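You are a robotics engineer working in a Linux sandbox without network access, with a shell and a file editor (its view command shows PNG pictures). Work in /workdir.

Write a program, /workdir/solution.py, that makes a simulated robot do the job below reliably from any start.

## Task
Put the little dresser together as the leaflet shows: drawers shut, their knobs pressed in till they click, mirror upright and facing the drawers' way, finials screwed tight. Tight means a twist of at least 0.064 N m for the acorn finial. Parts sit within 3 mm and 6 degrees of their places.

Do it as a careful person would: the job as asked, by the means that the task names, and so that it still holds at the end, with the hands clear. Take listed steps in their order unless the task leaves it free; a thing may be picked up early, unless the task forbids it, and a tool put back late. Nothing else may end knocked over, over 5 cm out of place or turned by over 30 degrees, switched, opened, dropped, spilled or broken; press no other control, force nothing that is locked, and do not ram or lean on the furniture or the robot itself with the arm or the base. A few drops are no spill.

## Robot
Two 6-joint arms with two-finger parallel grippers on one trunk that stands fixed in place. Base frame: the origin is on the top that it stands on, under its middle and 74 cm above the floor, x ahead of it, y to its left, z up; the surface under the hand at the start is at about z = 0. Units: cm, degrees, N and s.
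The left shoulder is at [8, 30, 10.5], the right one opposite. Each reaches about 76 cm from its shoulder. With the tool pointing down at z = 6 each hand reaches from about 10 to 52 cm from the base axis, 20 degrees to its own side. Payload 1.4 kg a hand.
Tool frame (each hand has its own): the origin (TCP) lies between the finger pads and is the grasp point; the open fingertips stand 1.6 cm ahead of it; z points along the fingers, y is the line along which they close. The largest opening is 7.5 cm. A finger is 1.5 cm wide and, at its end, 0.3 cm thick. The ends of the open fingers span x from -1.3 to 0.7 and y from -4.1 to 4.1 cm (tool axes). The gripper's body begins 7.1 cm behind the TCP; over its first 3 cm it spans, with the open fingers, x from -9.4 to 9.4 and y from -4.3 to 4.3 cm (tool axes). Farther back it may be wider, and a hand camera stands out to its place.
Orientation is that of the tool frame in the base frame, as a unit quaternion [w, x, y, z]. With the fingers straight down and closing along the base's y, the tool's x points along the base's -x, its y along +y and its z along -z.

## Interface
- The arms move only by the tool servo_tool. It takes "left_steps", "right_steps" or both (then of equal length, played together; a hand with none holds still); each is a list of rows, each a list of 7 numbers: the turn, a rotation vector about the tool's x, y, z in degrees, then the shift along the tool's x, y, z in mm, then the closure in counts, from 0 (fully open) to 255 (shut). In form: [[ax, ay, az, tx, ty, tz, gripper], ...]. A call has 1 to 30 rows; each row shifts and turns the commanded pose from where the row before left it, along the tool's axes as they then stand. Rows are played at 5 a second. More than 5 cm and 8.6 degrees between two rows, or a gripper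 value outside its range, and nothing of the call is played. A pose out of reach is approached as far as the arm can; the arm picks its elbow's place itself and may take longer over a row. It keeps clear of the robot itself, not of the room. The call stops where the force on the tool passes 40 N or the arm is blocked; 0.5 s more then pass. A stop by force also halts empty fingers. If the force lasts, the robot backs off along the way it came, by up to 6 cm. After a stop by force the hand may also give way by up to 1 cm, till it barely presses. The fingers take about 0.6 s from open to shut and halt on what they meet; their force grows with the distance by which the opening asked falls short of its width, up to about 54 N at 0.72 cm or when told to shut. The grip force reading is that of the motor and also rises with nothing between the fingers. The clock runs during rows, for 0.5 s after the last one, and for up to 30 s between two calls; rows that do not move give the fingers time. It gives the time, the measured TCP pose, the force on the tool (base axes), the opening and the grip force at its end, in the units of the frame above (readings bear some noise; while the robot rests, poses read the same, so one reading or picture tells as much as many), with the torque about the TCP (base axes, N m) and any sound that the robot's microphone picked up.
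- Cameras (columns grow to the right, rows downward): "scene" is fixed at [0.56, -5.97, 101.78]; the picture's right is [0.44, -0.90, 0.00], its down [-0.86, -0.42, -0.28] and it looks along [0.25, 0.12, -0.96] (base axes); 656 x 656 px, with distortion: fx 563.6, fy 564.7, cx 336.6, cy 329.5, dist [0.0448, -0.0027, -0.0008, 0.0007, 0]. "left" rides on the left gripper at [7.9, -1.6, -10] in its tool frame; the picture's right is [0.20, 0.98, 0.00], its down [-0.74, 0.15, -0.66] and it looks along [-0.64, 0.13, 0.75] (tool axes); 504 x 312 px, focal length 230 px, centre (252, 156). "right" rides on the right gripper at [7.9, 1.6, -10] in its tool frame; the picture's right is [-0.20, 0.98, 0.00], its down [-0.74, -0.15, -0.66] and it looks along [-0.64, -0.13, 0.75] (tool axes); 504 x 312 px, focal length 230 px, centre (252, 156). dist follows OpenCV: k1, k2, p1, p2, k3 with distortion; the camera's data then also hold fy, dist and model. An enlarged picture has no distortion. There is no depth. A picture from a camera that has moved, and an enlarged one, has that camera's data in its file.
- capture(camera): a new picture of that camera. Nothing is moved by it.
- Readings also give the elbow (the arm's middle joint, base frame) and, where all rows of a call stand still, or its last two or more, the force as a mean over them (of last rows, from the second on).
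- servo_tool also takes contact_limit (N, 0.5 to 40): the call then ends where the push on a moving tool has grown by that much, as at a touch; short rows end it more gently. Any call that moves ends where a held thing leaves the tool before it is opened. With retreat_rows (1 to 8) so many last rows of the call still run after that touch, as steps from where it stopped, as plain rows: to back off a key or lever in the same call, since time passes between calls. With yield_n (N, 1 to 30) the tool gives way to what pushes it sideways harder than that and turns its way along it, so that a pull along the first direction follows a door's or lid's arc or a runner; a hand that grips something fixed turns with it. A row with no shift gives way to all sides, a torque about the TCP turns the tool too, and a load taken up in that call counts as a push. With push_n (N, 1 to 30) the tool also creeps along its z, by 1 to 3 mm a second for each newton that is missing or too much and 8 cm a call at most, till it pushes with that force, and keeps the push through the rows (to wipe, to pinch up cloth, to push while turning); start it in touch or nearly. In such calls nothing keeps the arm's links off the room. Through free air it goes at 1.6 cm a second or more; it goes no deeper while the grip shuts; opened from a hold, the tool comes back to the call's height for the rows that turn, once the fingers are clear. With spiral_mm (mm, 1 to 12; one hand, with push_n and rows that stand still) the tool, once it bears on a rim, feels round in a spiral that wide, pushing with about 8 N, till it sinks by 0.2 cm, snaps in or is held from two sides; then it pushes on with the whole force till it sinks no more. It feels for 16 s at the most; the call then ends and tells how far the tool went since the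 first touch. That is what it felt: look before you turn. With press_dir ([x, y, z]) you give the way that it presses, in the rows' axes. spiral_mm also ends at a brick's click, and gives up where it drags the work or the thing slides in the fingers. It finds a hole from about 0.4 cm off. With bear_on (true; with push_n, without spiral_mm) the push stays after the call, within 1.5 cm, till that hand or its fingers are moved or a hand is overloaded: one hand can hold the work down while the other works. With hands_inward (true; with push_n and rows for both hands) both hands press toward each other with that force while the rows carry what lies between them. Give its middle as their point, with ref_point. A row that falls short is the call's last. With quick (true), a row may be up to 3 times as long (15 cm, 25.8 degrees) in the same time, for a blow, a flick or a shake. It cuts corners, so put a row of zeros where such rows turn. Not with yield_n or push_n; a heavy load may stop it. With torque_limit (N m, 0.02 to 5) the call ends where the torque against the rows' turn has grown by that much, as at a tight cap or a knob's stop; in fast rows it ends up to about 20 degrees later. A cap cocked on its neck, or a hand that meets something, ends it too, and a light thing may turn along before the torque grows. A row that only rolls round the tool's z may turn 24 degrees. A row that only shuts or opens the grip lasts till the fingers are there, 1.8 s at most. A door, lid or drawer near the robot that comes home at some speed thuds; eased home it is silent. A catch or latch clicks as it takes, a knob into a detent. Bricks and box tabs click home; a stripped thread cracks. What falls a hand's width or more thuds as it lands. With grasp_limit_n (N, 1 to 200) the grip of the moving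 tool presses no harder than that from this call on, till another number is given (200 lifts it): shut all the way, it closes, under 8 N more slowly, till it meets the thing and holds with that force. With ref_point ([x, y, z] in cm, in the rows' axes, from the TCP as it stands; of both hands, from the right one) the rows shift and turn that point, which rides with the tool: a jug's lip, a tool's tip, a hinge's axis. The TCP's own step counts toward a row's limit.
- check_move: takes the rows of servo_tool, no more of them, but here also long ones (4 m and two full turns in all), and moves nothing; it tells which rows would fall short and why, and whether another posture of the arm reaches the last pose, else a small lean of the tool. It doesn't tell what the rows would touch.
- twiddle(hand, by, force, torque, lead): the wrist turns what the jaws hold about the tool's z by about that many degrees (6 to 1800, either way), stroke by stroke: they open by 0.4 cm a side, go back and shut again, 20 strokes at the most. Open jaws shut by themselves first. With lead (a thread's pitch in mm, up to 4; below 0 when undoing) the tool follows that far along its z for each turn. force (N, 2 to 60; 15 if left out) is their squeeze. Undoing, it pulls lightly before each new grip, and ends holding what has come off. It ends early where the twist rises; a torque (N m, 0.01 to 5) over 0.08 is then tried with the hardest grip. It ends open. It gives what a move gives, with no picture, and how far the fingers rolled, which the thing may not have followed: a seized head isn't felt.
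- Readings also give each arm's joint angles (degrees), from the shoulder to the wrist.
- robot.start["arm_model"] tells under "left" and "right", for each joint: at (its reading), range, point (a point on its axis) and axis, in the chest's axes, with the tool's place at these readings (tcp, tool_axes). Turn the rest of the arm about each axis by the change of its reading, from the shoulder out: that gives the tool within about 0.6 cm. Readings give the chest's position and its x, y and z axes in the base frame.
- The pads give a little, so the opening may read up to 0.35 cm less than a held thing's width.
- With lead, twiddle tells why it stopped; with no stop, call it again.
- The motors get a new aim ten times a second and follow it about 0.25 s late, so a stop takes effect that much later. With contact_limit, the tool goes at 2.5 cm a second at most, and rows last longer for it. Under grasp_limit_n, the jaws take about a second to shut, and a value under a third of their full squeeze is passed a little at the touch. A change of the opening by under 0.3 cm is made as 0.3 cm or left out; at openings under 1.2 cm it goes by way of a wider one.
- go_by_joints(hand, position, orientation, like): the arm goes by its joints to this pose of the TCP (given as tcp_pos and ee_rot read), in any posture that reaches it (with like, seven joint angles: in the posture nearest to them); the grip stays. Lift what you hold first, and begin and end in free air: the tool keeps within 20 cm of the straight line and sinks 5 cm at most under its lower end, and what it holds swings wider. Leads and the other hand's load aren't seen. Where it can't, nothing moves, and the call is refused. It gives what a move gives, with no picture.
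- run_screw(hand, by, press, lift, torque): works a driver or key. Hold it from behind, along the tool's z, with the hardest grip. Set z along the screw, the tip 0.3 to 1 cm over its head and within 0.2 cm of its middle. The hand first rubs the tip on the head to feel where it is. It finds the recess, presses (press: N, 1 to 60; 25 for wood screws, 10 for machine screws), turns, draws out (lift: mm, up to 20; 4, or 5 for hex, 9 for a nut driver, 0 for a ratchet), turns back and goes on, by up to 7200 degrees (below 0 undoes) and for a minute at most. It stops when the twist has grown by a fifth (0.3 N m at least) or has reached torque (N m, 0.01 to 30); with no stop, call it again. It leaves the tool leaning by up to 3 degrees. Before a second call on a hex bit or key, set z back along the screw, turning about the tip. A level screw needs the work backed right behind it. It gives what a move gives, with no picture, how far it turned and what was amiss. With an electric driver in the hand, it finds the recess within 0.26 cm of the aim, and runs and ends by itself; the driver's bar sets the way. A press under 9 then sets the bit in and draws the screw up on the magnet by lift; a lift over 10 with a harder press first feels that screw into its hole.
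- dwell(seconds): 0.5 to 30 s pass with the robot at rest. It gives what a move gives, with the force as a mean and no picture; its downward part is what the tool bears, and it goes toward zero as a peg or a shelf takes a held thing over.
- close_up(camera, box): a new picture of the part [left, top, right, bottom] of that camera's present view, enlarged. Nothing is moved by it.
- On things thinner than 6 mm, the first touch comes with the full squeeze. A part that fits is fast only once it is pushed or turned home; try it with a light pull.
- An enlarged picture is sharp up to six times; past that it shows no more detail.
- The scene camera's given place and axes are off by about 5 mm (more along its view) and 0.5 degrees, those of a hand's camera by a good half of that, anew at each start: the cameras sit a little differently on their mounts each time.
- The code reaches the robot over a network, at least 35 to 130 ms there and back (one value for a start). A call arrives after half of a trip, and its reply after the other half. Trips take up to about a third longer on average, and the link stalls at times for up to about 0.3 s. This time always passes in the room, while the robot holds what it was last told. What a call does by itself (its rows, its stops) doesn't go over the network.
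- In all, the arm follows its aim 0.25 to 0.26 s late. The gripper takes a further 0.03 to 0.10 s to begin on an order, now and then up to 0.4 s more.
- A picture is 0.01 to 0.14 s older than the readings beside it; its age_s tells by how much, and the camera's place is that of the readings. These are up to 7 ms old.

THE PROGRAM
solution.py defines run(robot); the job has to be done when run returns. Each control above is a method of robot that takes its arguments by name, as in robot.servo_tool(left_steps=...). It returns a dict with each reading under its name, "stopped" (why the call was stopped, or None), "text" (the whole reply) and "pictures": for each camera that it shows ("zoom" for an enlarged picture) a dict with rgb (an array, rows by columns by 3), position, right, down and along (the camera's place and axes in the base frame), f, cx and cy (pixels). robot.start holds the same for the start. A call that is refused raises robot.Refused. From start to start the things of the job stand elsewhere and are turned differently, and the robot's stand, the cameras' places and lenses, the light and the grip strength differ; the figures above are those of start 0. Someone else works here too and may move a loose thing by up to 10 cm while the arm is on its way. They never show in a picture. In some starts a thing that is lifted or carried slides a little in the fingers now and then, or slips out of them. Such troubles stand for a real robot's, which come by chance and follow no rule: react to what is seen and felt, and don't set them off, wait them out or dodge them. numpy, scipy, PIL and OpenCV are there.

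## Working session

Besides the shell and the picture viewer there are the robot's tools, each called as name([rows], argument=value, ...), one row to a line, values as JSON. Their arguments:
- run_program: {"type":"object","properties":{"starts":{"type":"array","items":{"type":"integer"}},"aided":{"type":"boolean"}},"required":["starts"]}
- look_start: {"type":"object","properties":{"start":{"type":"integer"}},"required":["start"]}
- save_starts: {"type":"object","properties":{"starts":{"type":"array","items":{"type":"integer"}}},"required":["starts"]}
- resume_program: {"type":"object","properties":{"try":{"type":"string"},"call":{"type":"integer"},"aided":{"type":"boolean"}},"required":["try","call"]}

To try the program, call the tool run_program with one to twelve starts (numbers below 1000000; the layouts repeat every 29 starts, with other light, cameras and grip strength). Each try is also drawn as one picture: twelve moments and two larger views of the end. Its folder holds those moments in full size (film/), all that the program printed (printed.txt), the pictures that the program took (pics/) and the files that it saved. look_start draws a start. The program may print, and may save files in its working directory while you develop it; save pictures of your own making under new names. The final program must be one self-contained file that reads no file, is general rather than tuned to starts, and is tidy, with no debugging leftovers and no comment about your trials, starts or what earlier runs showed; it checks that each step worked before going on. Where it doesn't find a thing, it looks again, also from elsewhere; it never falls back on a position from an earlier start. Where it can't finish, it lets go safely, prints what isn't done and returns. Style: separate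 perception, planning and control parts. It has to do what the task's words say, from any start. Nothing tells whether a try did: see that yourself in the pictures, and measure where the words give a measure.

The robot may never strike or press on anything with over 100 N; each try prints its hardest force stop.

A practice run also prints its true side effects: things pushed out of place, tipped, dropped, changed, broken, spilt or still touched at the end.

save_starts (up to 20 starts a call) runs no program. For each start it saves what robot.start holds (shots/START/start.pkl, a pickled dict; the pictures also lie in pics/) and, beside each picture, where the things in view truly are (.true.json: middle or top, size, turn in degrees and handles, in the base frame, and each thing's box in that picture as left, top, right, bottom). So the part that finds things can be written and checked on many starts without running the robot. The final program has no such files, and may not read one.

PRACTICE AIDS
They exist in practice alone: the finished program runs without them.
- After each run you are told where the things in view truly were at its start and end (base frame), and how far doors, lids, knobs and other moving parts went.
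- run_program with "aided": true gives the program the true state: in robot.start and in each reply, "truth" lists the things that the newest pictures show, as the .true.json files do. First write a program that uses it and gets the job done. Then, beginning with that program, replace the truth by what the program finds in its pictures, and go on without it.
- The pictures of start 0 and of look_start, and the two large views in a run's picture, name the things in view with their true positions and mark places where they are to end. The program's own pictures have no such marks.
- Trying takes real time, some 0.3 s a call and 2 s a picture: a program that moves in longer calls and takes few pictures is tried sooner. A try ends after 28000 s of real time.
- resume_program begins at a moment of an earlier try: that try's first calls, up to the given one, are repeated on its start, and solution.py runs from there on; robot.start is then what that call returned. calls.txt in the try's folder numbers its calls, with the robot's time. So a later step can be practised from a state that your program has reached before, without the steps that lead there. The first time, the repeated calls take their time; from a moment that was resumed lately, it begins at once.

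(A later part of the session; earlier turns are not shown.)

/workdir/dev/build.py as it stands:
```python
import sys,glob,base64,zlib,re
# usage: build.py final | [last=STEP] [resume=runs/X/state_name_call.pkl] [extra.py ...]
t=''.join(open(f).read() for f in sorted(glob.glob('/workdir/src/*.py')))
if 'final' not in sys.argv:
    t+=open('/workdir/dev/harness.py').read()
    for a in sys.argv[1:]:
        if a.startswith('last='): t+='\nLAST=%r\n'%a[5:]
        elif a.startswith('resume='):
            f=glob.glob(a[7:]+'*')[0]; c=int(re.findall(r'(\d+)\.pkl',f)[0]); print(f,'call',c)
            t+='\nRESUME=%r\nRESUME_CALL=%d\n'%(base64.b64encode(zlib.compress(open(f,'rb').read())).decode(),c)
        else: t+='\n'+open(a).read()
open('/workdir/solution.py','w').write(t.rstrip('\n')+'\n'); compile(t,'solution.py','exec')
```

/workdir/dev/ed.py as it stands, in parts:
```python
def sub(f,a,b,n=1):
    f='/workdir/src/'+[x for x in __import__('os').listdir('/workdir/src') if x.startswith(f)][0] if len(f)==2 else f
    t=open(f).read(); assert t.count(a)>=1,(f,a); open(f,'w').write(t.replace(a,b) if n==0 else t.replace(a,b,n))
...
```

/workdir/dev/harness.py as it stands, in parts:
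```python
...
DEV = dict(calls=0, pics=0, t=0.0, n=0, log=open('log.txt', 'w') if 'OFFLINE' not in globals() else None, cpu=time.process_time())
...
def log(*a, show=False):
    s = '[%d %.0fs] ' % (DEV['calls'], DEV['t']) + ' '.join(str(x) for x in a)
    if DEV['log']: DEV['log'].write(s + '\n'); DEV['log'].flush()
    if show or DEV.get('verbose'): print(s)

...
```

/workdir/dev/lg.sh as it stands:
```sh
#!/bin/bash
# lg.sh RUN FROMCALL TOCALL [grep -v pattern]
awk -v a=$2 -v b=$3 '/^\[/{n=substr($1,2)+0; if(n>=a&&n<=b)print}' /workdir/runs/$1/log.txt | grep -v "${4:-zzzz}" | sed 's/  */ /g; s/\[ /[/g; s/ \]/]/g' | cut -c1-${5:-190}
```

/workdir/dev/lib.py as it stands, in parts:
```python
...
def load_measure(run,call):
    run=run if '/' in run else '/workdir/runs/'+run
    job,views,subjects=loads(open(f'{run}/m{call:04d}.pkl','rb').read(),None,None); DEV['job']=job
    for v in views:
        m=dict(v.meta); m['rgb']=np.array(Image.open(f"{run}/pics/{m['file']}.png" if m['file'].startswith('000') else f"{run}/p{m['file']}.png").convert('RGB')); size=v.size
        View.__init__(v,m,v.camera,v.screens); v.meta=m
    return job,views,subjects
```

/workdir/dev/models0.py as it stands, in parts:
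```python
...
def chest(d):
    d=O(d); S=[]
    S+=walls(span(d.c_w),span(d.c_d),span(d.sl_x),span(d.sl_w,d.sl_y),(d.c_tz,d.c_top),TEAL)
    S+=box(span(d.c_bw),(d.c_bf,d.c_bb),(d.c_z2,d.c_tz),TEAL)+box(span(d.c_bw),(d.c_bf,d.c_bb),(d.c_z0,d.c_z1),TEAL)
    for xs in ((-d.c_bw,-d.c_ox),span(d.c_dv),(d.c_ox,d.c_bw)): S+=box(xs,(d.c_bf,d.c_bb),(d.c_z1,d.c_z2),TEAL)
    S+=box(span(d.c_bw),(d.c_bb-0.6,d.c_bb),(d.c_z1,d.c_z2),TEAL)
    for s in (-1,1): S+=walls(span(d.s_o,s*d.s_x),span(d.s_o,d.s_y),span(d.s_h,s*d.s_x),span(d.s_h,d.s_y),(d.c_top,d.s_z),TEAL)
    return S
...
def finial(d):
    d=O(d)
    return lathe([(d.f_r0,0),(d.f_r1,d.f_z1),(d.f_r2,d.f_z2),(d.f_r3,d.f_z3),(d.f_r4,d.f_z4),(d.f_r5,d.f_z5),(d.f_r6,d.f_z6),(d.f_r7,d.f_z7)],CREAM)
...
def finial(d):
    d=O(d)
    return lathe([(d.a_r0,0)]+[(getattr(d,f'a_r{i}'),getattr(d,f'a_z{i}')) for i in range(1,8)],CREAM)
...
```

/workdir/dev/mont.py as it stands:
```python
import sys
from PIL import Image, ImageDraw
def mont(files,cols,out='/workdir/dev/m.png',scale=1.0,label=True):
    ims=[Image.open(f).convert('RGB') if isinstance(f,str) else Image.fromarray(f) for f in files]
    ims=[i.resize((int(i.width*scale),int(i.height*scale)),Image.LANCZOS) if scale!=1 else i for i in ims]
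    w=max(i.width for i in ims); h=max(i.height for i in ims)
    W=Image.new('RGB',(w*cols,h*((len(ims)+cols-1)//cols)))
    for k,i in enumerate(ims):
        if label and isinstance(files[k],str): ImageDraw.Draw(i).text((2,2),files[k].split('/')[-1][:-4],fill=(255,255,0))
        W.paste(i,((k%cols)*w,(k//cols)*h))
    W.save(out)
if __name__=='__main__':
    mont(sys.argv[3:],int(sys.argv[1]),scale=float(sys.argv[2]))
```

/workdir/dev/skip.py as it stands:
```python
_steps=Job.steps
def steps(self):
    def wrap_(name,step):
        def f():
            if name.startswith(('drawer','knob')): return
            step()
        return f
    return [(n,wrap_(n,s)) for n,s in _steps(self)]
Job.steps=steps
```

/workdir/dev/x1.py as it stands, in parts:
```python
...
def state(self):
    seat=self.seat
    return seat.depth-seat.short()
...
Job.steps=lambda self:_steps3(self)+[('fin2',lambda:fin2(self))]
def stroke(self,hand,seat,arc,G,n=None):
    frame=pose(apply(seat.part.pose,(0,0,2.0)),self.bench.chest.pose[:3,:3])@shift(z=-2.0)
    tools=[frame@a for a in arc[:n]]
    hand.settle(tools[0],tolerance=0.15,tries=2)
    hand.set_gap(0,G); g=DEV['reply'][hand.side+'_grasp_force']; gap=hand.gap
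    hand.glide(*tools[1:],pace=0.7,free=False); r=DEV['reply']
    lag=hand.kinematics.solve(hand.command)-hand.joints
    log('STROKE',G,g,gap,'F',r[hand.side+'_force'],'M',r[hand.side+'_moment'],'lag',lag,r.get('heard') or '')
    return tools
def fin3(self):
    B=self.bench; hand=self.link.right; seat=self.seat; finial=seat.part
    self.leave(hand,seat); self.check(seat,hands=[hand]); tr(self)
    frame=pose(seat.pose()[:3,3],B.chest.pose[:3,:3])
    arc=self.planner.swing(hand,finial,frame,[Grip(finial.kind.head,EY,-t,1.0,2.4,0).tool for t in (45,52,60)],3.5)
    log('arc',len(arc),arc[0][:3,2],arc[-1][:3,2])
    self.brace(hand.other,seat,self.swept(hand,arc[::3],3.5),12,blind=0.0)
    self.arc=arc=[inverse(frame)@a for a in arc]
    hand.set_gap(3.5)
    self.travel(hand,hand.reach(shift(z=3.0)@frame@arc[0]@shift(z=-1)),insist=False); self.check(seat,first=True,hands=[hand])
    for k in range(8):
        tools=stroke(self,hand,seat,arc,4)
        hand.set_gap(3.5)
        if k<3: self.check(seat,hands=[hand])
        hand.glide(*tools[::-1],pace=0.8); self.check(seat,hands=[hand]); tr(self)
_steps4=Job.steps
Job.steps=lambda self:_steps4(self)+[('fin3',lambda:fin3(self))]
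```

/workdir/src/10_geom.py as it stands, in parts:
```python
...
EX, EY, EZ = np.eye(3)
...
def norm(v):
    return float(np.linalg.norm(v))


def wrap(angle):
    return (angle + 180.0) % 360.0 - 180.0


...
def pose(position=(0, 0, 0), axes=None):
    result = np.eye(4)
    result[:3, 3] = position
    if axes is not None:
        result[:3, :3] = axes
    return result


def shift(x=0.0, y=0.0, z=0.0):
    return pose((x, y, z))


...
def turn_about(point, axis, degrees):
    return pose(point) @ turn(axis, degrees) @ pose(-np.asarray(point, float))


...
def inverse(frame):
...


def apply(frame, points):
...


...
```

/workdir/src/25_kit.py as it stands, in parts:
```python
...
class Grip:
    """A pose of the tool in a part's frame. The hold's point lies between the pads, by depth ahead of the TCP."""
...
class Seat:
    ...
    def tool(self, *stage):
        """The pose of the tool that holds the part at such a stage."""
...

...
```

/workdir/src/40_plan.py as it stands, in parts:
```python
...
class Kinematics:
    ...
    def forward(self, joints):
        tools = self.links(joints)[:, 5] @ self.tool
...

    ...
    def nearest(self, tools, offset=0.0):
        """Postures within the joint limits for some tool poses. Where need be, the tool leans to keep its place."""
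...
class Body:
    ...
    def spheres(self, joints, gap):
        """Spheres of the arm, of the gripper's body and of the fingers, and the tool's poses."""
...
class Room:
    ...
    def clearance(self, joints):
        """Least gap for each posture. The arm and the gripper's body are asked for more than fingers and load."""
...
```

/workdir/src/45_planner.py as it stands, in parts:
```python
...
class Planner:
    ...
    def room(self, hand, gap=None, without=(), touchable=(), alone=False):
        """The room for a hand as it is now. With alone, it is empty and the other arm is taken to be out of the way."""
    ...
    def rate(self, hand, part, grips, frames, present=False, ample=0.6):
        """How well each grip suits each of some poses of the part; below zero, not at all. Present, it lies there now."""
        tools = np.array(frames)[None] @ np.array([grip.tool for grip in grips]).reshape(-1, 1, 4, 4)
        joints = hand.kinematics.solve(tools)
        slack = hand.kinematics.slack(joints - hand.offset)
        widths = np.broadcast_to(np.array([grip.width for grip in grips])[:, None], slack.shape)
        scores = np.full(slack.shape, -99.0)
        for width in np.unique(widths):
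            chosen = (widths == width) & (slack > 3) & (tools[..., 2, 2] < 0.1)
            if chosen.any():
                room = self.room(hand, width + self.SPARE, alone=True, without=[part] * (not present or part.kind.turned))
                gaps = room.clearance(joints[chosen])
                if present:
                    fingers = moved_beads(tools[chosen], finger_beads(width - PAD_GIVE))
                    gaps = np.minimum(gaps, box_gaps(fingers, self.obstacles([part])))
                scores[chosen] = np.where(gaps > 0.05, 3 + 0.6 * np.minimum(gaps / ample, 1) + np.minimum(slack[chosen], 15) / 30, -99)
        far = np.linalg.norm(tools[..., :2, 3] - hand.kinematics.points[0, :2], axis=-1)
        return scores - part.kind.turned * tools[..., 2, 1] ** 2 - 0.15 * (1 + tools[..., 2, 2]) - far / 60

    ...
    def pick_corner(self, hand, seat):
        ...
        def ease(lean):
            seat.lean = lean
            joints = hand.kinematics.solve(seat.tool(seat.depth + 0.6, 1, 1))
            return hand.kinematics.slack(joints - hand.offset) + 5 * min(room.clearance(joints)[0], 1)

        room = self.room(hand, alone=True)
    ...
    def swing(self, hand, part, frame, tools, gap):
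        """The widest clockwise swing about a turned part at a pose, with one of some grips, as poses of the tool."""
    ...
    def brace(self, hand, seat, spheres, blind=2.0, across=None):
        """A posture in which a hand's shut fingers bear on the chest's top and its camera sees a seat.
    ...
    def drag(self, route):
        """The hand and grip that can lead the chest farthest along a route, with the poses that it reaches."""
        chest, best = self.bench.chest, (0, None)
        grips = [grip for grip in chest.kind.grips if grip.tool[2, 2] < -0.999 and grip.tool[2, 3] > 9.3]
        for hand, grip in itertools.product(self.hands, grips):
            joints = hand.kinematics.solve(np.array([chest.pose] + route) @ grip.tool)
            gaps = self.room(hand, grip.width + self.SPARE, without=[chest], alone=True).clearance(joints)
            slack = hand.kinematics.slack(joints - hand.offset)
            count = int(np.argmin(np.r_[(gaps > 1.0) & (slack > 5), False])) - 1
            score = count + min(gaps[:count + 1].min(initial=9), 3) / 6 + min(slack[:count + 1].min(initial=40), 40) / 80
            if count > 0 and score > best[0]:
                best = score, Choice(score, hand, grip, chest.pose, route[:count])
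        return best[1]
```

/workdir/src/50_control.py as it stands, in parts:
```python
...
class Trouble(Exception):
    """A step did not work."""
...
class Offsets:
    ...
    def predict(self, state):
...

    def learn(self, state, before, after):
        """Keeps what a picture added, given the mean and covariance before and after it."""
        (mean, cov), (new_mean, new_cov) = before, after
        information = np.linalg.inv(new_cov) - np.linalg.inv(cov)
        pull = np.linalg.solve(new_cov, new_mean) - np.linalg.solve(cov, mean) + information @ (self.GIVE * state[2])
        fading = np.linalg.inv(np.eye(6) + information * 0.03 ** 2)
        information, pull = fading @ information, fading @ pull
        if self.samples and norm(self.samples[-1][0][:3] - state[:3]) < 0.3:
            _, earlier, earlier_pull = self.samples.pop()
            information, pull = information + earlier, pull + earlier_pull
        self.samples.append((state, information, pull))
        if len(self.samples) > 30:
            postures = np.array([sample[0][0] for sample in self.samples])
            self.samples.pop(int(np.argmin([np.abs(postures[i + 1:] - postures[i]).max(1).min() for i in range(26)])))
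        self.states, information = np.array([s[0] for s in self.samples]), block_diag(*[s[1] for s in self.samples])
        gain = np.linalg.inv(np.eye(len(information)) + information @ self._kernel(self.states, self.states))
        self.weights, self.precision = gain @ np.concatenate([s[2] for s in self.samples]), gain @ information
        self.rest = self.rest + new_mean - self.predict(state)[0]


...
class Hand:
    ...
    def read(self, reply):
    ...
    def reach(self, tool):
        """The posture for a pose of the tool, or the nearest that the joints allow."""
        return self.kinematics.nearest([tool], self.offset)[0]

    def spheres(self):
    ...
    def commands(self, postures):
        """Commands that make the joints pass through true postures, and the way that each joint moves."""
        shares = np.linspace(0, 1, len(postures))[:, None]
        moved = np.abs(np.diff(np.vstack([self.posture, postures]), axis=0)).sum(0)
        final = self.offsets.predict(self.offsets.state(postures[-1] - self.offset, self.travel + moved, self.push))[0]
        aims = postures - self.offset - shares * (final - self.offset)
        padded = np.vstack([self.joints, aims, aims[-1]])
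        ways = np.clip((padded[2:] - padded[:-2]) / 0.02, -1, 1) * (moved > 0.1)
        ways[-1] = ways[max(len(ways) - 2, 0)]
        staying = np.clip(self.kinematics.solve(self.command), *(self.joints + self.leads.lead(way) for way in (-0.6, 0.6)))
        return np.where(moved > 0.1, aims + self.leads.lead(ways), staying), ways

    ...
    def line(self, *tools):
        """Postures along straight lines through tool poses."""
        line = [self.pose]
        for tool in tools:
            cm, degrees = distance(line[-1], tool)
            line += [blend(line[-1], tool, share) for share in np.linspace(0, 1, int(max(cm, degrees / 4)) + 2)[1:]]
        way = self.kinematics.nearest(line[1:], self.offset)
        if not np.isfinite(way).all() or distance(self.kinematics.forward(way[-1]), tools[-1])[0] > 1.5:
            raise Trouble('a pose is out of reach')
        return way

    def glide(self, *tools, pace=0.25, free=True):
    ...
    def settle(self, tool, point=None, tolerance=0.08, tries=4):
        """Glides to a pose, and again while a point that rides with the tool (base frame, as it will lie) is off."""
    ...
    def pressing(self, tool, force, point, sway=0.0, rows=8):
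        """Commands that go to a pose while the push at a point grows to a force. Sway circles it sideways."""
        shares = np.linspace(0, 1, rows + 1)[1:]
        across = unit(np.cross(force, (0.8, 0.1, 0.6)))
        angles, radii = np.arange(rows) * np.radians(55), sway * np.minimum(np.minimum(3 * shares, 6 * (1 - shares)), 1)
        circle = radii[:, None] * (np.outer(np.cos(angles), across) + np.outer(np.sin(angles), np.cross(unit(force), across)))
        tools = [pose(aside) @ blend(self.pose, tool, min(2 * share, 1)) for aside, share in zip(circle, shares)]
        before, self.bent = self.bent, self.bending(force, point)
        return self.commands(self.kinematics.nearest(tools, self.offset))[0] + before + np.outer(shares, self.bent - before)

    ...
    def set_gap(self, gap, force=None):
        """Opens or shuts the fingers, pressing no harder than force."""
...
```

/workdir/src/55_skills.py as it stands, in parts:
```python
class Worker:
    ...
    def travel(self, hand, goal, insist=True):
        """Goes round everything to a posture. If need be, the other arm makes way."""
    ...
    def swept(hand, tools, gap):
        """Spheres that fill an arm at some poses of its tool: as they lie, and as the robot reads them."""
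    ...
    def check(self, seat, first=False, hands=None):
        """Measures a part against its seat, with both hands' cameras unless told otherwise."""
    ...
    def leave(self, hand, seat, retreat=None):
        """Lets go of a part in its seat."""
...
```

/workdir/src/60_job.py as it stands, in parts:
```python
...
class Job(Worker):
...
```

```bash
cd /workdir; sed -n 1,135p src/40_plan.py; sed -n 450,462p runs/038_start17/calls.txt | cut -c1-200; grep -n REPLY runs/038_start17/log.txt | cut -c1-300
```

```text
# ======================================================================================================
# Planning: kinematics, clearances and paths
# ======================================================================================================

DOWN = pose(axes=np.diag([-1.0, 1.0, -1.0]))
JOINTS = [0, 1, 3, 4, 5, 6]
SQUARE = np.array([0.0, 0.0, 90.0, 90.0, 90.0, 0.0])
JOINT_AXES = np.array([EZ, EY, EY, EY, EX, EZ])
OPEN, PAD_GIVE = 7.5, 0.35
MAST = np.array([((-9, -5.5, 0), (5.3, 5.5, 12)), ((-30, -3, 12), (0.5, 3, 90))], float)
FINGERTIP = np.array([-0.1, 0.0, 1.7])


def tool_at(position, heading, tilt=0.0):
    """Tool pose with the fingers down, then raised by tilt toward heading. The camera is on the other side."""
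    return pose(position) @ turn(EZ, heading) @ turn(EY, -tilt) @ DOWN


class Kinematics:
    """One arm. Joint angles are counted from the square posture, about the axes JOINT_AXES."""

    def __init__(self, model, chest):
        at, points, axes = (np.array(model[key], float)[JOINTS] for key in ('at', 'point', 'axis'))
        motion, self.points, self.signs = np.eye(4), np.zeros((6, 3)), np.zeros(6)
        for i in range(6):
            self.points[i] = apply(motion, points[i]) + chest
            self.signs[i] = np.sign(motion[:3, :3] @ axes[i] @ JOINT_AXES[i])
            motion = motion @ turn_about(points[i], axes[i], SQUARE[i] - at[i])
        self.points[:, 1] = self.points[0, 1]
        self.points[4, 0] = self.points[5, 0] = self.points[3, 0]
        self.tool = pose(apply(motion, model['tcp']) + chest) @ DOWN
        self.tool[1, 3] = self.points[0, 1]
        self.limits = np.sort((np.array(model['range'], float)[JOINTS] - SQUARE[:, None]) * self.signs[:, None], 1)

    def from_readings(self, angles):
        return (np.array(angles, float)[JOINTS] - SQUARE) * self.signs

    def links(self, joints):
        """For postures (n by 6), the motion of each link from the square posture (n by 6 by 4 by 4)."""
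        joints = np.radians(np.atleast_2d(joints))
        steps = np.tile(np.eye(4), (len(joints), 6, 1, 1))
        for i, axis in enumerate(JOINT_AXES.argmax(1)):
            a, b = (axis + 1) % 3, (axis + 2) % 3
            steps[:, i, a, a] = steps[:, i, b, b] = np.cos(joints[:, i])
            steps[:, i, b, a], steps[:, i, a, b] = np.sin(joints[:, i]), -np.sin(joints[:, i])
            steps[:, i, :3, 3] = self.points[i] - steps[:, i, :3, :3] @ self.points[i]
            if i:
                steps[:, i] = steps[:, i - 1] @ steps[:, i]
        return steps

    def forward(self, joints):
        tools = self.links(joints)[:, 5] @ self.tool
        return tools if np.ndim(joints) > 1 else tools[0]

    def jacobian(self, joints):
        """Shift (cm) and turn (radians) of the tool, in base axes, for each degree of each joint."""
        links = self.links(joints)[0]
        axes = np.einsum('iab,ib->ia', links[:, :3, :3], JOINT_AXES)
        points = np.einsum('iab,ib->ia', links[:, :3, :3], self.points) + links[:, :3, 3]
        return np.radians(np.c_[np.cross(axes, (links[5] @ self.tool)[:3, 3] - points), axes].T)

    def solve(self, tools):
        """The posture for each tool pose, whatever the joint limits; NaN where it is too far."""
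        base, shoulder, elbow, pitch, wrist = self.points[:5]
        motion = np.asarray(tools) @ inverse(self.tool)
        centre = motion[..., :3, :3] @ wrist + motion[..., :3, 3] - base
        azimuth = np.arctan2(centre[..., 1], centre[..., 0])
        cos, sin = np.cos(azimuth)[..., None], np.sin(azimuth)[..., None]
        row_x = cos * motion[..., 0, :3] + sin * motion[..., 1, :3]
        row_y = cos * motion[..., 1, :3] - sin * motion[..., 0, :3]
        slope = np.arctan2(row_x[..., 2], motion[..., 2, 2])
        drop = pitch[2] - wrist[2]
        out = np.hypot(centre[..., 0], centre[..., 1]) + drop * np.sin(slope) - (shoulder - base)[0]
        up = centre[..., 2] + drop * np.cos(slope) - (shoulder - base)[2]
        upper, fore = norm(elbow - shoulder), norm(pitch - elbow)
        bend = (out ** 2 + up ** 2 - upper ** 2 - fore ** 2) / (2 * upper * fore)
        bend = np.arccos(np.where(np.abs(bend) < 1, bend, np.nan))
        lean = np.arctan2(out, up) - np.arctan2(fore * np.sin(bend), upper + fore * np.cos(bend))
        bend = bend - np.arctan2((pitch - elbow)[0], (pitch - elbow)[2])
        return wrap(np.degrees(np.stack([azimuth, lean, bend, slope - lean - bend, -np.arcsin(np.clip(row_y[..., 2], -1, 1)),
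                                         np.arctan2(row_y[..., 0], row_y[..., 1])], -1)))

    def nearest(self, tools, offset=0.0):
        """Postures within the joint limits for some tool poses. Where need be, the tool leans to keep its place."""
        tools = np.array(tools)
        for _ in range(4):
            wanted = self.solve(tools)
            joints = np.clip(wanted, self.limits[:, 0] + offset + 1.5, self.limits[:, 1] + offset - 1.5)
            if not (np.abs(joints - wanted) > 0.1).any():
                break
            tools[:, :3, :3] = self.forward(joints)[:, :3, :3]
        return joints

    def slack(self, joints):
        """Degrees left to the nearest joint limit; below zero if the posture is impossible."""
        room = np.minimum(joints - self.limits[:, 0], self.limits[:, 1] - joints).min(-1)
        return np.where(np.isnan(room), -99.0, room)


def beads(start, end, count, radius):
    return np.c_[np.linspace(start, end, count), np.full(count, radius)]


def finger_beads(gap):
    """Spheres that fill both fingers, in the tool's frame."""
    rows = []
    for z, back, count, thick in ((1.45, -0.7, 4, 0.32), (0.9, -1.25, 4, 0.42), (0.3, -1.85, 5, 0.52), (-0.4, -2.5, 5, 0.64),
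                                  (-1.2, -3.2, 5, 0.85), (-2.1, -4.1, 5, 1.2), (-3.2, -5.3, 5, 1.7), (-4.7, -8.2, 6, 2.3)):
        for side in (-1, 1):
            y = side * (gap + thick) / 2
            rows.append(beads((0.65 - thick / 2, y, z), (back + thick / 3, y, z), count, thick / 2))
    return np.vstack(rows)


def gripper_beads(gap, camera_y):
    """Spheres that fill the gripper's body and its camera, in the tool's frame."""
    width = max(3.1, gap / 2 + 1.4)
    return np.vstack([beads((-0.5, y, -6.6), (-8.3, y, -6.6), 5, 1.45) for y in np.linspace(-width, width, 5)]
                     + [beads((-4.4, 0, -10), (-4.4, 0, -13), 2, 3.6), beads((-8.4, 0, -9.5), (-8.4, 0, -9.5), 1, 2.2),
                        beads((0, 0.3 * camera_y, -11.5), (6.5, camera_y, -11.2), 5, 1.1),
                        beads((8.7, 1.1 * camera_y, -10.9), (8.7, 1.1 * camera_y, -10.9), 1, 2.1)])


def moved_beads(frames, spheres):
    """Spheres (m by 4) carried by frames (n by 4 by 4), as n by m by 4."""
    result = np.empty((len(frames), len(spheres), 4))
    result[..., :3] = spheres[:, :3] @ frames[:, :3, :3].transpose(0, 2, 1) + frames[:, None, :3, 3]
    result[..., 3] = spheres[:, 3]
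    return result


def bead_gaps(a, b):
    """Least gap between two sets of spheres, for each of n postures."""
    squares = np.sum(a[..., :3] ** 2, -1)[..., :, None] + np.sum(b[..., :3] ** 2, -1)[..., None, :]
450 724.7 s capture
451 727.0 s servo_tool
452 729.3 s servo_tool
453 730.3 s servo_tool
454 736.9 s servo_tool
455 741.3 s servo_tool
456 741.4 s capture
457 741.5 s close_up
458 744.6 s servo_tool
459 746.9 s servo_tool
460 749.5 s servo_tool
461 756.1 s servo_tool
462 760.1 s servo_tool
```

```bash
cd /workdir; cat dev/lib.py | head -60; cat dev/ov.py; cd dev; python3 -c "
from lib import *
job,views,subs=load_measure('038_start17',457)
h=job.link.right
print(h.kinematics.limits, h.offset, h.joints, h.leads.values)
job,views,subs=load_measure('038_start17',446)
h=job.link.right
print(h.offset, h.joints)
"
```

```text
import sys,pickle,json,time,os,glob
sys.path.insert(0,'/workdir/dev')
for _f in sorted(glob.glob('/workdir/src/*.py')): exec(compile(open(_f).read(),_f,'exec'))
OFFLINE=True
exec(compile(open('/workdir/dev/harness.py').read(),'/workdir/dev/harness.py','exec'))
from mont import mont
np.set_printoptions(precision=2,suppress=True,linewidth=200)
def campose(p):
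    R=Rotation.from_matrix(np.c_[p['right'],p['down'],p['along']]).as_matrix(); return pose(p['position'],R)
def draw(view,nodes,scene,up=1,im=None):
    im=cv2.resize(view.rgb,None,fx=up,fy=up,interpolation=cv2.INTER_CUBIC) if im is None else im
    for n in nodes:
        o=Outline(view,n,scene,spacing=6/up,most=3000)
        if len(o.points)==0: continue
        for u in o.in_picture()[0]:
            x,y=np.round((u+0.5)*up-0.5).astype(int); im[y,x]=(255,255,0) if im[y,x].mean()<150 else (255,0,0)
    return im
MAKE={'little teal chest':'chest','little drawer':'drawer','scalloped rail':'rail','mirror post':'post','arched mirror':'mirror','brass drawer knob':'knob','acorn finial':'finial','dresser project board':'board'}
def truepose(t):
    k=MAKE[t['name']]; c=np.array(t['centre'],float); F=flat(*c,t['yaw'])
    if k=='board': return F@shift(z=-1.4)
    if k=='chest': return F@shift(z=-4.3)
    if k=='drawer': return F@turn(EX,-1.8)@shift(y=-4.3)
    if k=='rail': return F@shift(z=-1.75)
    if k=='post': return F@shift(-0.5,0,-7.75)
    if k=='mirror': return F@shift(z=-7.2)
    if k=='knob': return F@turn(EX,-90)@shift(z=0.7)
    if k=='finial': return F@turn(EX,t['tilt'])@shift(z=-1.7)
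def things(start):
    out=[]
    for c in ('scene','left','right'):
        for t in json.load(open(f'/workdir/shots/{start}/pics/000_{c}.true.json'))['things']:
            if t['name'] in MAKE and not any(t['centre']==o['centre'] and t['name']==o['name'] for o in out): out.append(t)
    return out
def why(room,q):
    arm,gr,fi,tools=room.body.spheres(np.atleast_2d(q),room.gap)
    for nm,s in (('arm',arm[:,3:]),('gripper',gr),('fingers',fi)):
        g=[round(float(box_gaps(s,[o])[0]),1) for o in room.obstacles]; print(nm,g,'other',bead_gaps(s,room.others).round(1),'self',bead_gaps(s,arm[:,:9]).round(1))
from PIL import Image
def load_measure(run,call):
    run=run if '/' in run else '/workdir/runs/'+run
    job,views,subjects=loads(open(f'{run}/m{call:04d}.pkl','rb').read(),None,None); DEV['job']=job
    for v in views:
        m=dict(v.meta); m['rgb']=np.array(Image.open(f"{run}/pics/{m['file']}.png" if m['file'].startswith('000') else f"{run}/p{m['file']}.png").convert('RGB')); size=v.size
        View.__init__(v,m,v.camera,v.screens); v.meta=m
    return job,views,subjects
from lib import *
# ov.py RUN CALL[,CALL..] [up] [cols] [raw]
DEV['verbose']=True
ims=[]; up=float(sys.argv[3]) if len(sys.argv)>3 else 1
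for c in sys.argv[2].split(','):
    job,views,subs=load_measure(sys.argv[1],int(c)); B=job.bench
    B.measure(views,subs)
    for v in views:
        im=cv2.resize(v.rgb,None,fx=up,fy=up,interpolation=cv2.INTER_CUBIC)
        if 'raw' not in sys.argv: im=draw(v,B.known(),B.scene(),up,im)
        cv2.putText(im,v.meta['file'],(3,12),0,0.45,(0,255,255)); ims.append(im)
mont(ims,int(sys.argv[4]) if len(sys.argv)>4 else 2,'/workdir/dev/m.png')
[[-148.  173.]
 [ -88.  118.]
 [ -88.   85.]
 [-178.   -2.]
 [ -88.   88.]
 [-118.  118.]] [ 1.98 -2.61  2.81 -3.93 -1.92  2.78] [  8.4  13.8 -25.3  -3.1  60.2  80.2] [[-0.59  0.28]
 [-0.09  0.67]
 [ 0.29  0.96]
 [ 0.43  0.97]
 [ 1.71  0.82]
 [ 0.59  0.75]]
[ 3.45  1.63 -2.18  5.63 -2.54 -1.78] [ 56.    3.6  -3.2 -23.9 -75.7 -70.1]
```

```bash
cd /workdir; grep -n "offset\b" src/4*.py src/55*.py src/60*.py | grep -v "self.offset = \|seat\." | cut -c1-170; grep -n "^def \|^class " src/10_geom.py; sed -n '/^class Room/,$p' src/40_plan.py; cat dev/ed.py
```

```text
src/40_plan.py:84:    def nearest(self, tools, offset=0.0):
src/40_plan.py:89:            joints = np.clip(wanted, self.limits[:, 0] + offset + 1.5, self.limits[:, 1] + offset - 1.5)
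src/40_plan.py:177:    The robot guards itself by its readings, which lie an offset from the truth; guarded are the spheres that it sees."""
src/40_plan.py:179:    def __init__(self, body, obstacles, others, gap, load, touchable, offset, guarded):
src/40_plan.py:181:        self.touchable, self.offset, self.guarded = touchable, offset, guarded
src/40_plan.py:186:        slack = self.body.kinematics.slack(joints - self.offset)
src/40_plan.py:199:            read = np.concatenate(self.body.spheres(joints[valid] - self.offset, self.gap)[:2], 1)
src/40_plan.py:234:        return kinematics.nearest(tools, self.offset)
src/45_planner.py:44:                    load, [(part.pose, part.kind.boxes) for part in touchable], hand.offset, guarded)
src/45_planner.py:50:        slack = hand.kinematics.slack(joints - hand.offset)
src/45_planner.py:107:            return hand.kinematics.slack(joints - hand.offset) + 5 * min(room.clearance(joints)[0], 1)
src/45_planner.py:118:            free = (hand.kinematics.slack(joints - hand.offset) > 7) & (np.abs(joints[:, 4]) < 70)
src/45_planner.py:186:        scores[hand.kinematics.slack(joints - hand.offset) < 9] = np.nan
src/45_planner.py:266:            slack = hand.kinematics.slack(joints - hand.offset)
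src/55_skills.py:192:        joints = hand.kinematics.nearest(tools, hand.offset)
src/55_skills.py:194:                for postures, parts in ((joints, 3), (joints - hand.offset, 2))]
9:def unit(v):
14:def norm(v):
18:def wrap(angle):
22:def rotation(vector):
27:def rotvec(matrix):
32:def pose(position=(0, 0, 0), axes=None):
40:def shift(x=0.0, y=0.0, z=0.0):
44:def turn(axis, degrees):
48:def turn_about(point, axis, degrees):
52:def flat(x, y, z, yaw):
56:def inverse(frame):
60:def apply(frame, points):
64:def yaw_of(frame):
68:def angle_between(a, b):
72:def difference(a, b):
78:def displaced(frame, step):
82:def distance(a, b):
88:def blend(a, b, share):
95:class Solid:
115:def prism(outline, axis, start, end, material):
120:def box(xs, ys, zs, material):
124:def walls(outer_x, outer_y, inner_x, inner_y, zs, material):
130:def lathe(profile, material, frame=np.eye(4), sides=16, smooth=False):
139:def span(half, middle=0.0):
143:class Shape:
class Room:
    """What one arm has to keep clear of, for a given opening and load.

    The robot guards itself by its readings, which lie an offset from the truth; guarded are the spheres that it sees."""

    def __init__(self, body, obstacles, others, gap, load, touchable, offset, guarded):
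        self.body, self.obstacles, self.others, self.gap, self.load = body, obstacles, others, gap, load
        self.touchable, self.offset, self.guarded = touchable, offset, guarded

    def clearance(self, joints):
        """Least gap for each posture. The arm and the gripper's body are asked for more than fingers and load."""
        joints = np.atleast_2d(joints)
        slack = self.body.kinematics.slack(joints - self.offset)
        result = np.minimum(slack, -1.0)
        valid = slack >= 0
        if valid.any():
            arm, gripper, fingers, tools = self.body.spheres(joints[valid], self.gap)
            if self.load is not None:
                fingers = np.concatenate([fingers, moved_beads(tools, self.load)], 1)
            hand, bulk = np.concatenate([gripper, fingers[:, ::3]], 1), np.concatenate([arm[:, 3:], gripper], 1)
            result[valid] = np.min([box_gaps(bulk, self.obstacles + self.touchable) - 0.3, box_gaps(fingers, self.obstacles),
                                    bead_gaps(hand, arm[:, :9]) + 0.3,
                                    bead_gaps(np.concatenate([arm, hand], 1), self.others) - 0.3], 0)
            valid &= result > 0
        if valid.any():
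            read = np.concatenate(self.body.spheres(joints[valid] - self.offset, self.gap)[:2], 1)
            gaps = np.minimum(bead_gaps(read, self.guarded) - 0.5, box_gaps(read, [(np.eye(4), MAST)]))
            result[valid] = np.minimum(result[valid], 1.0 + 1.5 * gaps)
        return result

    def roughly(self, joints):
        """A quick upper limit to the clearance, from the far corners of the gripper alone."""
        corners = np.array([(0, 0, 1.3, 0.3), (8.7, self.body.camera_y, -10.9, 2.0), (-8.3, 0, -6.6, 1.4), (-4.4, 0, -19, 3.5)])
        spheres = moved_beads(self.body.kinematics.forward(joints), corners)
        return np.minimum(box_gaps(spheres, self.obstacles), bead_gaps(spheres, self.others[::2]))

    def between(self, a, b, step=1.2):
        """Postures on the straight way through joint space, about a step (cm) apart."""
        count = int(np.abs(b - a) @ [0.8, 0.8, 0.6, 0.5, 0.35, 0.2] / step / 1.4) + 2
        return np.linspace(a, b, count)

    def passable(self, a, b, margin):
        postures = self.between(a, b)
        return all(len(part) == 0 or self.clearance(part).min() >= margin for part in (postures[3::6], postures))

    def path(self, start, goal, margin):
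        """Postures that lead from start to goal by straight moves with a margin all round, or None."""
        lines = []
        for end in (start, goal):
            way_out = self.way_out(end, margin)
            if way_out is None:
                return None
            lines.append([end] + list(self._line(end, np.linspace(0, 1, int(norm(way_out) + 1.99))[1:, None] * way_out)))
        middle = self._search(lines[0][-1], lines[1][-1], margin - 0.05)
        return None if middle is None else lines[0][:-1] + middle + lines[1][-2::-1]

    def _line(self, joints, shifts):
        kinematics = self.body.kinematics
        tools = np.tile(kinematics.forward(joints), (len(shifts), 1, 1))
        tools[:, :3, 3] += shifts
        return kinematics.nearest(tools, self.offset)

    def way_out(self, joints, margin, least=0.0, sideways=True):
        """A short straight shift of the tool from a tight place to one with the margin, or None."""
        here = self.clearance(joints)[0]
        if here >= margin and not least:
            return np.zeros(3)
        back = -self.body.kinematics.forward(joints)[:3, 2]
        directions = [back, EZ, unit(back + EZ)] + [unit(EZ * up + flat(0, 0, 0, a)[:3, 0]) for up in (1, 0) for a in range(0, 360, 45)]
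        lengths, best = np.arange(0.5, 9, 0.5), (np.inf, None)
        for index, direction in enumerate(directions):
            if index == 3 and (best[0] < 8 or not sideways):
                break
            gaps = self.clearance(self._line(joints, lengths[:, None] * direction))
            free = (gaps >= margin) & (lengths >= least)
            if free.any():
                end = int(np.argmax(free))
                cost = np.sum(np.maximum(margin - gaps[:end], 0)) + 30 * max(0, min(here, 0.5) - gaps[:end + 1].min())
                if cost < best[0]:
                    best = cost, direction * lengths[end]
        return best[1]

    def retreat(self, joints, least):
        """The shift that draws the fingers off a thing, backward or upward."""
        backs = (self.way_out(joints, margin, least, False) for margin in (1.6, 0.8, 0.1))
        return next((back for back in backs if back is not None), -4 * self.body.kinematics.forward(joints)[:3, 2])

    def _search(self, start, goal, margin):
        if self.passable(start, goal, margin):
            return [start, goal]
        detours = [[self._line(end, [rise * EZ])[0] for end in (start, goal)] for rise in (4, 8, 12, 17)]
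        detours += [[end + share * np.array([0, -14, -12, -10, 0, 0]) for end in (start, goal)] for share in (0.5, 1.0)]
        for first, second in detours + list(itertools.product(*zip(*detours[1::2]))):
            way = [start, first, second, goal]
            if self.clearance([first, second]).min() >= margin and all(self.passable(a, b, margin) for a, b in zip(way, way[1:])):
                return self._shortened(way, margin)
        random = np.random.default_rng(0)
        low = np.minimum(start, goal) - [25, 30, 30, 35, 25, 30]
        high = np.maximum(start, goal) + [25, 15, 15, 10, 25, 30]
        trees = [[[start]], [[goal]]]
        for count in range(300):
            grown, other = trees[count % 2], trees[1 - count % 2]
            aim = random.uniform(low, high)
            branch = min(grown, key=lambda way: norm(way[-1] - aim))
            postures = self.between(branch[-1], aim)[1:]
            blocked = np.flatnonzero(self.clearance(postures) < margin + 0.1)
            reached = blocked[0] - 2 if len(blocked) else len(postures) - 1
            if reached < 0:
                continue
            grown.append(branch + [postures[reached]])
            partner = min(other, key=lambda way: norm(way[-1] - postures[reached]))
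            if self.passable(postures[reached], partner[-1], margin):
                way = grown[-1] + partner[::-1]
                return self._shortened(way[::-1] if count % 2 else way, margin)
        return None

    def _shortened(self, way, margin):
        result, index = [way[0]], 0
        while index < len(way) - 1:
            index = next(k for k in range(len(way) - 1, index, -1) if k == index + 1 or self.passable(way[index], way[k], margin))
            result.append(way[index])
        return result


def paced(kinematics, way, pace):
    """Postures, one for each row, along a way through joint space; they slow down at its corners and its ends."""
    steps = np.diff(way, axis=0)
    ways = unit(steps)
    corners = [0] + [i + 1 for i in range(len(steps) - 1) if ways[i] @ ways[i + 1] < 0.85] + [len(steps)]
    rows = []
    for first, last in zip(corners, corners[1:]):
        dense = np.vstack([way[first]] + [np.linspace(way[i], way[i + 1], 4)[1:] for i in range(first, last)])
        tools = kinematics.forward(dense)
        cosines = (np.einsum('nab,nab->n', tools[1:, :3, :3], tools[:-1, :3, :3]) - 1) / 2
        lengths = np.max([np.linalg.norm(np.diff(tools[:, :3, 3], axis=0), axis=1) / 3.2,
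                          np.degrees(np.arccos(np.clip(cosines, -1, 1))) / 6.0, np.abs(np.diff(dense, axis=0)).max(1) / 6.0], 0)
        total = np.r_[0, np.cumsum(lengths + 1e-9)]
        times = np.linspace(0, 1, int(total[-1] / pace) + 3)[1:]
        marks = total[-1] * (0.3 * times + 0.7 * times ** 2 * (3 - 2 * times))
        rows += list(np.column_stack([np.interp(marks, total, column) for column in dense.T]))
    return np.array(rows)
def sub(f,a,b,n=1):
    f='/workdir/src/'+[x for x in __import__('os').listdir('/workdir/src') if x.startswith(f)][0] if len(f)==2 else f
    t=open(f).read(); assert t.count(a)>=1,(f,a); open(f,'w').write(t.replace(a,b) if n==0 else t.replace(a,b,n))
def cut(f,a,b,new):
    f='/workdir/src/'+[x for x in __import__('os').listdir('/workdir/src') if x.startswith(f)][0] if len(f)==2 else f
    t=open(f).read(); i=t.index(a); j=t.index(b,i) if b else len(t); open(f,'w').write(t[:i]+new+t[j:])
```

```bash
cd /workdir/dev; cat > e.py <<'EOF'
from ed import *
sub('50','''    def learn(self, state, before, after):
        """Keeps what a picture''','''    def at(self, tools):
        """The shares of the zeros and the footing, at true poses of the tool."""
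        if not self.samples:
            return np.zeros(np.shape(tools)[:-2] + (6,))
        weights, solve = self.weights.reshape(-1, 6), self.kinematics.solve
        error = self.FOOTING * np.einsum('bkj,bj->k', self.states[:, 3:], weights)
        undoing = turn_about(self.kinematics.points[0], error[3:], -np.degrees(norm(error[3:]))) @ pose(-error[:3])
        footing = np.nan_to_num(wrap(solve(tools) - solve(undoing @ tools)))
        return self.rest + self.ZEROS ** 2 * weights.sum(0) + np.clip(footing, -12, 12)

    def learn(self, state, before, after):
        """Keeps what a picture''')
sub('50','''        """The posture for a pose of the tool, or the nearest that the joints allow."""
        return self.kinematics.nearest([tool], self.offset)[0]
''','''        """The posture for a pose of the tool, or the nearest that the joints allow; likewise for a list of poses."""
        tools = np.reshape(tool, (-1, 4, 4))
        return self.kinematics.nearest(tools, self.offsets.at(tools)).reshape(np.shape(tool)[:-2] + (6,))

    def slack(self, tools):
        """Degrees left to the nearest joint limit at some poses of the tool."""
        return self.kinematics.slack(self.kinematics.solve(tools) - self.offsets.at(tools))
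''')
sub('50','''        final = self.offsets.predict(self.offsets.state(postures[-1] - self.offset, self.travel + moved, self.push))[0]
        aims = postures - self.offset - shares * (final - self.offset)
''','''        offsets = self.offsets.at(self.kinematics.forward(postures)) + self.offset - self.offsets.at(self.pose)
        final = self.offsets.predict(self.offsets.state(postures[-1] - offsets[-1], self.travel + moved, self.push))[0]
        aims = postures - offsets - shares * (final - offsets[-1])
''')
sub('50','way = self.kinematics.nearest(line[1:], self.offset)','way = self.reach(line[1:])')
sub('50','self.commands(self.kinematics.nearest(tools, self.offset))[0]','self.commands(self.reach(tools))[0]')
sub('55','''        joints = hand.kinematics.nearest(tools, hand.offset)
''','''        joints = hand.reach(tools)
''')
sub('55','(joints - hand.offset, 2))]','(joints - hand.offsets.at(tools), 2))]')
sub('45','hand.offset, guarded)','hand.offsets, guarded)')
sub('45','''        joints = hand.kinematics.solve(tools)
        slack = hand.kinematics.slack(joints - hand.offset)
''','''        joints, slack = hand.kinematics.solve(tools), hand.slack(tools)
''')
sub('45','''            joints = hand.kinematics.solve(seat.tool(seat.depth + 0.6, 1, 1))
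            return hand.kinematics.slack(joints - hand.offset) + 5 * min(room.clearance(joints)[0], 1)
''','''            tool = seat.tool(seat.depth + 0.6, 1, 1)
            return hand.slack(tool) + 5 * min(room.clearance(hand.kinematics.solve(tool))[0], 1)
''')
sub('45','free = (hand.kinematics.slack(joints - hand.offset) > 7)','free = (hand.slack(poses) > 7)')
sub('45','scores[hand.kinematics.slack(joints - hand.offset) < 9]','scores[hand.slack(tools) < 9]')
sub('45','''            joints = hand.kinematics.solve(np.array([chest.pose] + route) @ grip.tool)
            gaps = self.room(hand, grip.width + self.SPARE, without=[chest], alone=True).clearance(joints)
            slack = hand.kinematics.slack(joints - hand.offset)
''','''            tools = np.array([chest.pose] + route) @ grip.tool
            gaps = self.room(hand, grip.width + self.SPARE, without=[chest], alone=True).clearance(hand.kinematics.solve(tools))
            slack = hand.slack(tools)
''')
sub('40','which lie an offset from the truth;','which lie offsets from the truth;')
sub('40','touchable, offset, guarded):','touchable, offsets, guarded):')
sub('40','self.touchable, self.offset, self.guarded = touchable, offset, guarded','self.touchable, self.offsets, self.guarded = touchable, offsets, guarded')
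sub('40','''        slack = self.body.kinematics.slack(joints - self.offset)
''','''        readings = joints - self.offsets.at(self.body.kinematics.forward(joints))
        slack = self.body.kinematics.slack(readings)
''')
sub('40','self.body.spheres(joints[valid] - self.offset, self.gap)','self.body.spheres(readings[valid], self.gap)')
sub('40','kinematics.nearest(tools, self.offset)','kinematics.nearest(tools, self.offsets.at(tools))')
EOF
python3 e.py; sed -n 9,12p ../src/10_geom.py;  sed -n 44,50p ../src/10_geom.py; python3 -c "
from lib import *
for c in (446,457):
  job,views,subs=load_measure('038_start17',c)
  for h in job.link.hands:
    print(h.offset, h.offsets.at(h.pose))
    for s in h.offsets.states[::6]:
        p=h.offsets.predict(s)[0]; print('   ',s[0].round(0),p-h.offsets.at(h.kinematics.forward(s[0]+p)))
"
```

```text
def unit(v):
    v = np.asarray(v, float)
    return v / np.maximum(np.linalg.norm(v, axis=-1, keepdims=True), 1e-12)

def turn(axis, degrees):
    return pose(axes=rotation(unit(axis) * np.radians(degrees)))


def turn_about(point, axis, degrees):
    return pose(point) @ turn(axis, degrees) @ pose(-np.asarray(point, float))

[ 1.46  0.54 -0.09  1.24 -1.61 -2.4 ] [ 1.45  0.57 -0.07  1.2  -1.58 -2.42]
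    [ -0.  25. -13. -11.  -1.   1.] [-0.12 -0.11 -0.01  0.04 -0.37  0.03]
    [-60.   6.  14. -35.  19. -59.] [-0.12 -0.16  0.17 -0.04  0.07  0.15]
    [-62. -23.  29. -70.  27.  50.] [-0.19 -0.1   0.19  0.01 -0.1  -0.24]
[ 3.45  1.63 -2.18  5.63 -2.54 -1.78] [ 3.08  2.03 -2.86  6.78 -2.7  -2.91]
    [  0.  26. -16.  -8.   1.  -1.] [ 0.24 -0.19  0.34 -0.05 -0.08 -0.07]
    [  3. -25.  29.  -5.  46.  79.] [-0.38  0.21  0.07 -0.06  0.19  0.18]
    [ 39.   2.  -9. -26. -25. -37.] [ 0.12 -0.28  0.21  0.08  0.01  0.09]
    [ 31.  19. -28. -24.  43.  37.] [-0.19 -0.03  0.27 -0.24 -0.13 -0.07]
    [ 77.  20.  10. -23.  -5.  52.] [-0.1  -0.2  -0.1  -0.19 -0.17 -0.11]
[ 1.63 -0.02  0.25  0.45 -1.48 -2.85] [ 1.7   0.28  0.39  0.99 -1.24 -2.94]
    [ -0.  25. -13. -11.  -1.   1.] [-0.14 -0.08 -0.03 -0.   -0.3   0.01]
    [-60.   6.  14. -35.  19. -59.] [-0.1  -0.15  0.2  -0.08  0.13  0.1 ]
    [-62. -23.  29. -70.  27.  50.] [-0.13 -0.09  0.21 -0.02 -0.14 -0.26]
    [-48. -12.  34. -48.  27. 105.] [-0.08 -0.18  0.02  0.15 -0.45  0.11]
[ 1.98 -2.61  2.81 -3.93 -1.92  2.78] [ 2.06 -2.59  2.64 -3.69 -1.95  2.84]
    [  0.  26. -16.  -8.   1.  -1.] [ 0.25 -0.19  0.34 -0.03 -0.12 -0.07]
    [  3. -25.  29.  -5.  46.  79.] [-0.35  0.19  0.07 -0.04  0.14  0.15]
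    [ 39.   2.  -9. -26. -25. -37.] [ 0.12 -0.28  0.21  0.12  0.01  0.09]
    [ 31.  19. -28. -24.  43.  37.] [-0.16 -0.02  0.27 -0.21 -0.18 -0.08]
    [ 77.  20.  10. -23.  -5.  52.] [-0.09 -0.2  -0.1  -0.18 -0.17 -0.12]
```

```bash
cd /workdir; python3 - <<'EOF'
t=open('dev/x1.py').read()
i=t.index('def stroke'); 
t=t[:i]+'''def stroke(self,hand,seat,arc,G,n=None):
    frame=pose(apply(seat.part.pose,(0,0,2.0)),self.bench.chest.pose[:3,:3])@shift(z=-2.0)
    tools=[frame@a for a in arc[:n]]
    hand.settle(tools[0],tolerance=0.15,tries=2)
    hand.set_gap(0,G); g=DEV['reply'][hand.side+'_grasp_force']; gap=hand.gap
    if gap<1.8: raise Trouble('missed')
    hand.glide(*tools[1:],pace=0.7,free=False); r=DEV['reply']
    lag=hand.kinematics.solve(hand.command)-hand.joints
    log('STROKE',G,g,gap,hand.gap,'F',r[hand.side+'_force'],'M',r[hand.side+'_moment'],'lag',lag,r.get('heard') or '')
    return tools
def tr2(job):
    for t in DEV.get('truth') or []:
        if 'finial' in t['name'] and t['centre'][2]>10 or 'chest' in t['name']: log('TRUTH',*[v for k,v in t.items() if k not in ('box','size','foot_top_z')])
def fin3(self):
    B=self.bench; hand=self.link.right; seat=self.seat; finial=seat.part
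    self.leave(hand,seat); self.check(seat,hands=[hand]); tr2(self)
    frame=pose(seat.pose()[:3,3],B.chest.pose[:3,:3])
    arc=self.planner.swing(hand,finial,frame,[Grip(finial.kind.head,EY,-t,1.0,2.4,0).tool for t in (45,52,60)],3.5)
    log('arc',len(arc),arc[0][:3,2],arc[-1][:3,2])
    self.brace(hand.other,seat,self.swept(hand,arc[::3],3.5),12,blind=0.0)
    self.arc=arc=[inverse(frame)@a for a in arc]
    hand.set_gap(3.5)
    self.travel(hand,hand.reach(shift(z=3.0)@frame@arc[0]@shift(z=-1)),insist=False); self.check(seat,first=True,hands=[hand])
    for k in range(12):
        tools=stroke(self,hand,seat,arc,4)
        hand.set_gap(3.5)
        if k<3: self.check(seat,hands=[hand])
        hand.glide(*tools[::-1],pace=0.8); self.check(seat,hands=[hand]); tr2(self)
_steps4=Job.steps
Job.steps=lambda self:_steps4(self)+[('fin3',lambda:fin3(self))]
'''
open('dev/x1.py','w').write(t)
EOF
python3 dev/build.py last=fin3 resume=runs/037_start17/state_end dev/skip.py dev/x1.py; tail -3 runs/037_start17/calls.txt
```

```text
runs/037_start17/state_end_442.pkl call 442
440 708.7 s servo_tool
441 708.8 s close_up
442 709.1 s capture
```

resume_program(try="037_start17", call=442, aided=true)

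```text
start 17: the program ran to its end; ended at 714 s after 4 calls; force stops 0; side effects: none; picture: runs/039_start17/film.png
truly, at the start (base frame, cm): little teal chest middle [27.0, 1.1, 4.9], turned -18.0 degrees; little drawer middle [23.7, 19.3, 2.8], turned -91.0 degrees; little drawer middle [37.2, 19.1, 2.8], turned -91.0 degrees; scalloped rail middle [27.7, -24.8, 2.4], turned -91.0 degrees; mirror post middle [20.8, -19.2, 8.4], turned -91.0 degrees; arched mirror middle [35.7, -24.9, 7.8], turned -91.0 degrees; brass drawer knob middle [23.2, 30.3, 2.4], turned -91.0 degrees; brass drawer knob middle [31.2, 30.2, 2.4], turned -91.0 degrees; acorn finial middle [12.6, -21.1, 1.2], turned 139.0 degrees; acorn finial middle [29.4, -13.1, 1.8], turned -109.0 degrees; dresser leaflet middle [57.6, -18.3, 13.3], turned -90.0 degrees; yellow t-shirt middle [58.9, 15.6, 3.5], its own corners (two of the hem, then the upper outer ends) [[61.3, 9.6, 0.1], [56.6, 14.7, 0.1], [60.0, 26.2, 0.1], [62.8, 18.0, 0.1]], the middle of its top edge [61.0, 17.2, 7.7], 17% lying open; dresser project board middle [30.5, -1.3, 1.4], turned -91.0 degrees
truly, at the end (base frame, cm): little teal chest middle [34.8, -1.6, 4.9], turned -92.0 degrees; little drawer middle [23.7, 19.2, 2.8], turned -91.0 degrees; little drawer middle [37.2, 19.1, 2.8], turned -91.0 degrees; mirror post middle [37.1, 6.6, 15.0], turned -92.0 degrees; mirror post middle [36.5, -10.0, 15.0], turned 85.0 degrees; arched mirror middle [36.7, -1.7, 18.6], turned -92.0 degrees; brass drawer knob middle [23.2, 30.3, 2.4], turned -91.0 degrees; brass drawer knob middle [31.2, 30.2, 2.4], turned -91.0 degrees; acorn finial middle [36.4, -10.4, 24.0], turned 28.0 degrees; dresser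 project board middle [30.5, -1.3, 1.4], turned -91.0 degrees; dresser leaflet middle [57.6, -18.3, 13.3], turned -90.0 degrees; yellow t-shirt middle [58.9, 15.6, 3.5], its own corners (two of the hem, then the upper outer ends) [[61.3, 9.6, 0.1], [56.6, 14.7, 0.1], [60.0, 26.2, 0.1], [62.8, 18.0, 0.1]], the middle of its top edge [61.0, 17.2, 7.7], 17% lying open
[446 714s] FAILED fin3 Trouble('the finial or its seat is not where it was')
[446 714s] end pics 1 cpu 0 wall 8
```

```bash
cd /workdir; dev/lg.sh 039_start17 442 470 'zzzz' 260; cd dev; python3 ov.py 039_start17 446 1.5 1
```

```text
[442 709s] == fin3
[444 712s] gap right 3.9 None -> 3.91 0.1
[445 714s] glide right want [-0. 1.45 -10.81 9.36 0. 0.] left [-0.02 0.9 -0.36 0.96 0.13 -0.59] err [0.06 0.13 -0.4]
[446 714s] measure 1 finial ev 0.80/157 mv 0.16/1.0 post ev 0.34/8 mv 0.07/0.5 ABSENT chest ev 0.00/0 mv 0.05/0.1 ABSENT post ev 0.00/0 mv 0.03/0.1 ABSENT mirror ev 0.65/64 mv 0.19/1.8 hands 0.00/0.0 0.10/0.4 cpu 0.2
[446 714s] check finial in 0.45 tip 0.45 aside [0. -0. 0.] turn [-0.4 0.2 -0.]
[446 714s] FAILED fin3 Trouble('the finial or its seat is not where it was')
[446 714s] Traceback (most recent call last):
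[446 714s] end pics 1 cpu 0 wall 8
[0 0s]   measure 1 finial ev 0.80/157 mv 0.16/1.0 post ev 0.34/8 mv 0.07/0.5 ABSENT chest ev 0.00/0 mv 0.05/0.1 ABSENT post ev 0.00/0 mv 0.03/0.1 ABSENT mirror ev 0.65/64 mv 0.19/1.8 hands 0.00/0.0 0.10/0.4 cpu 0.4
```

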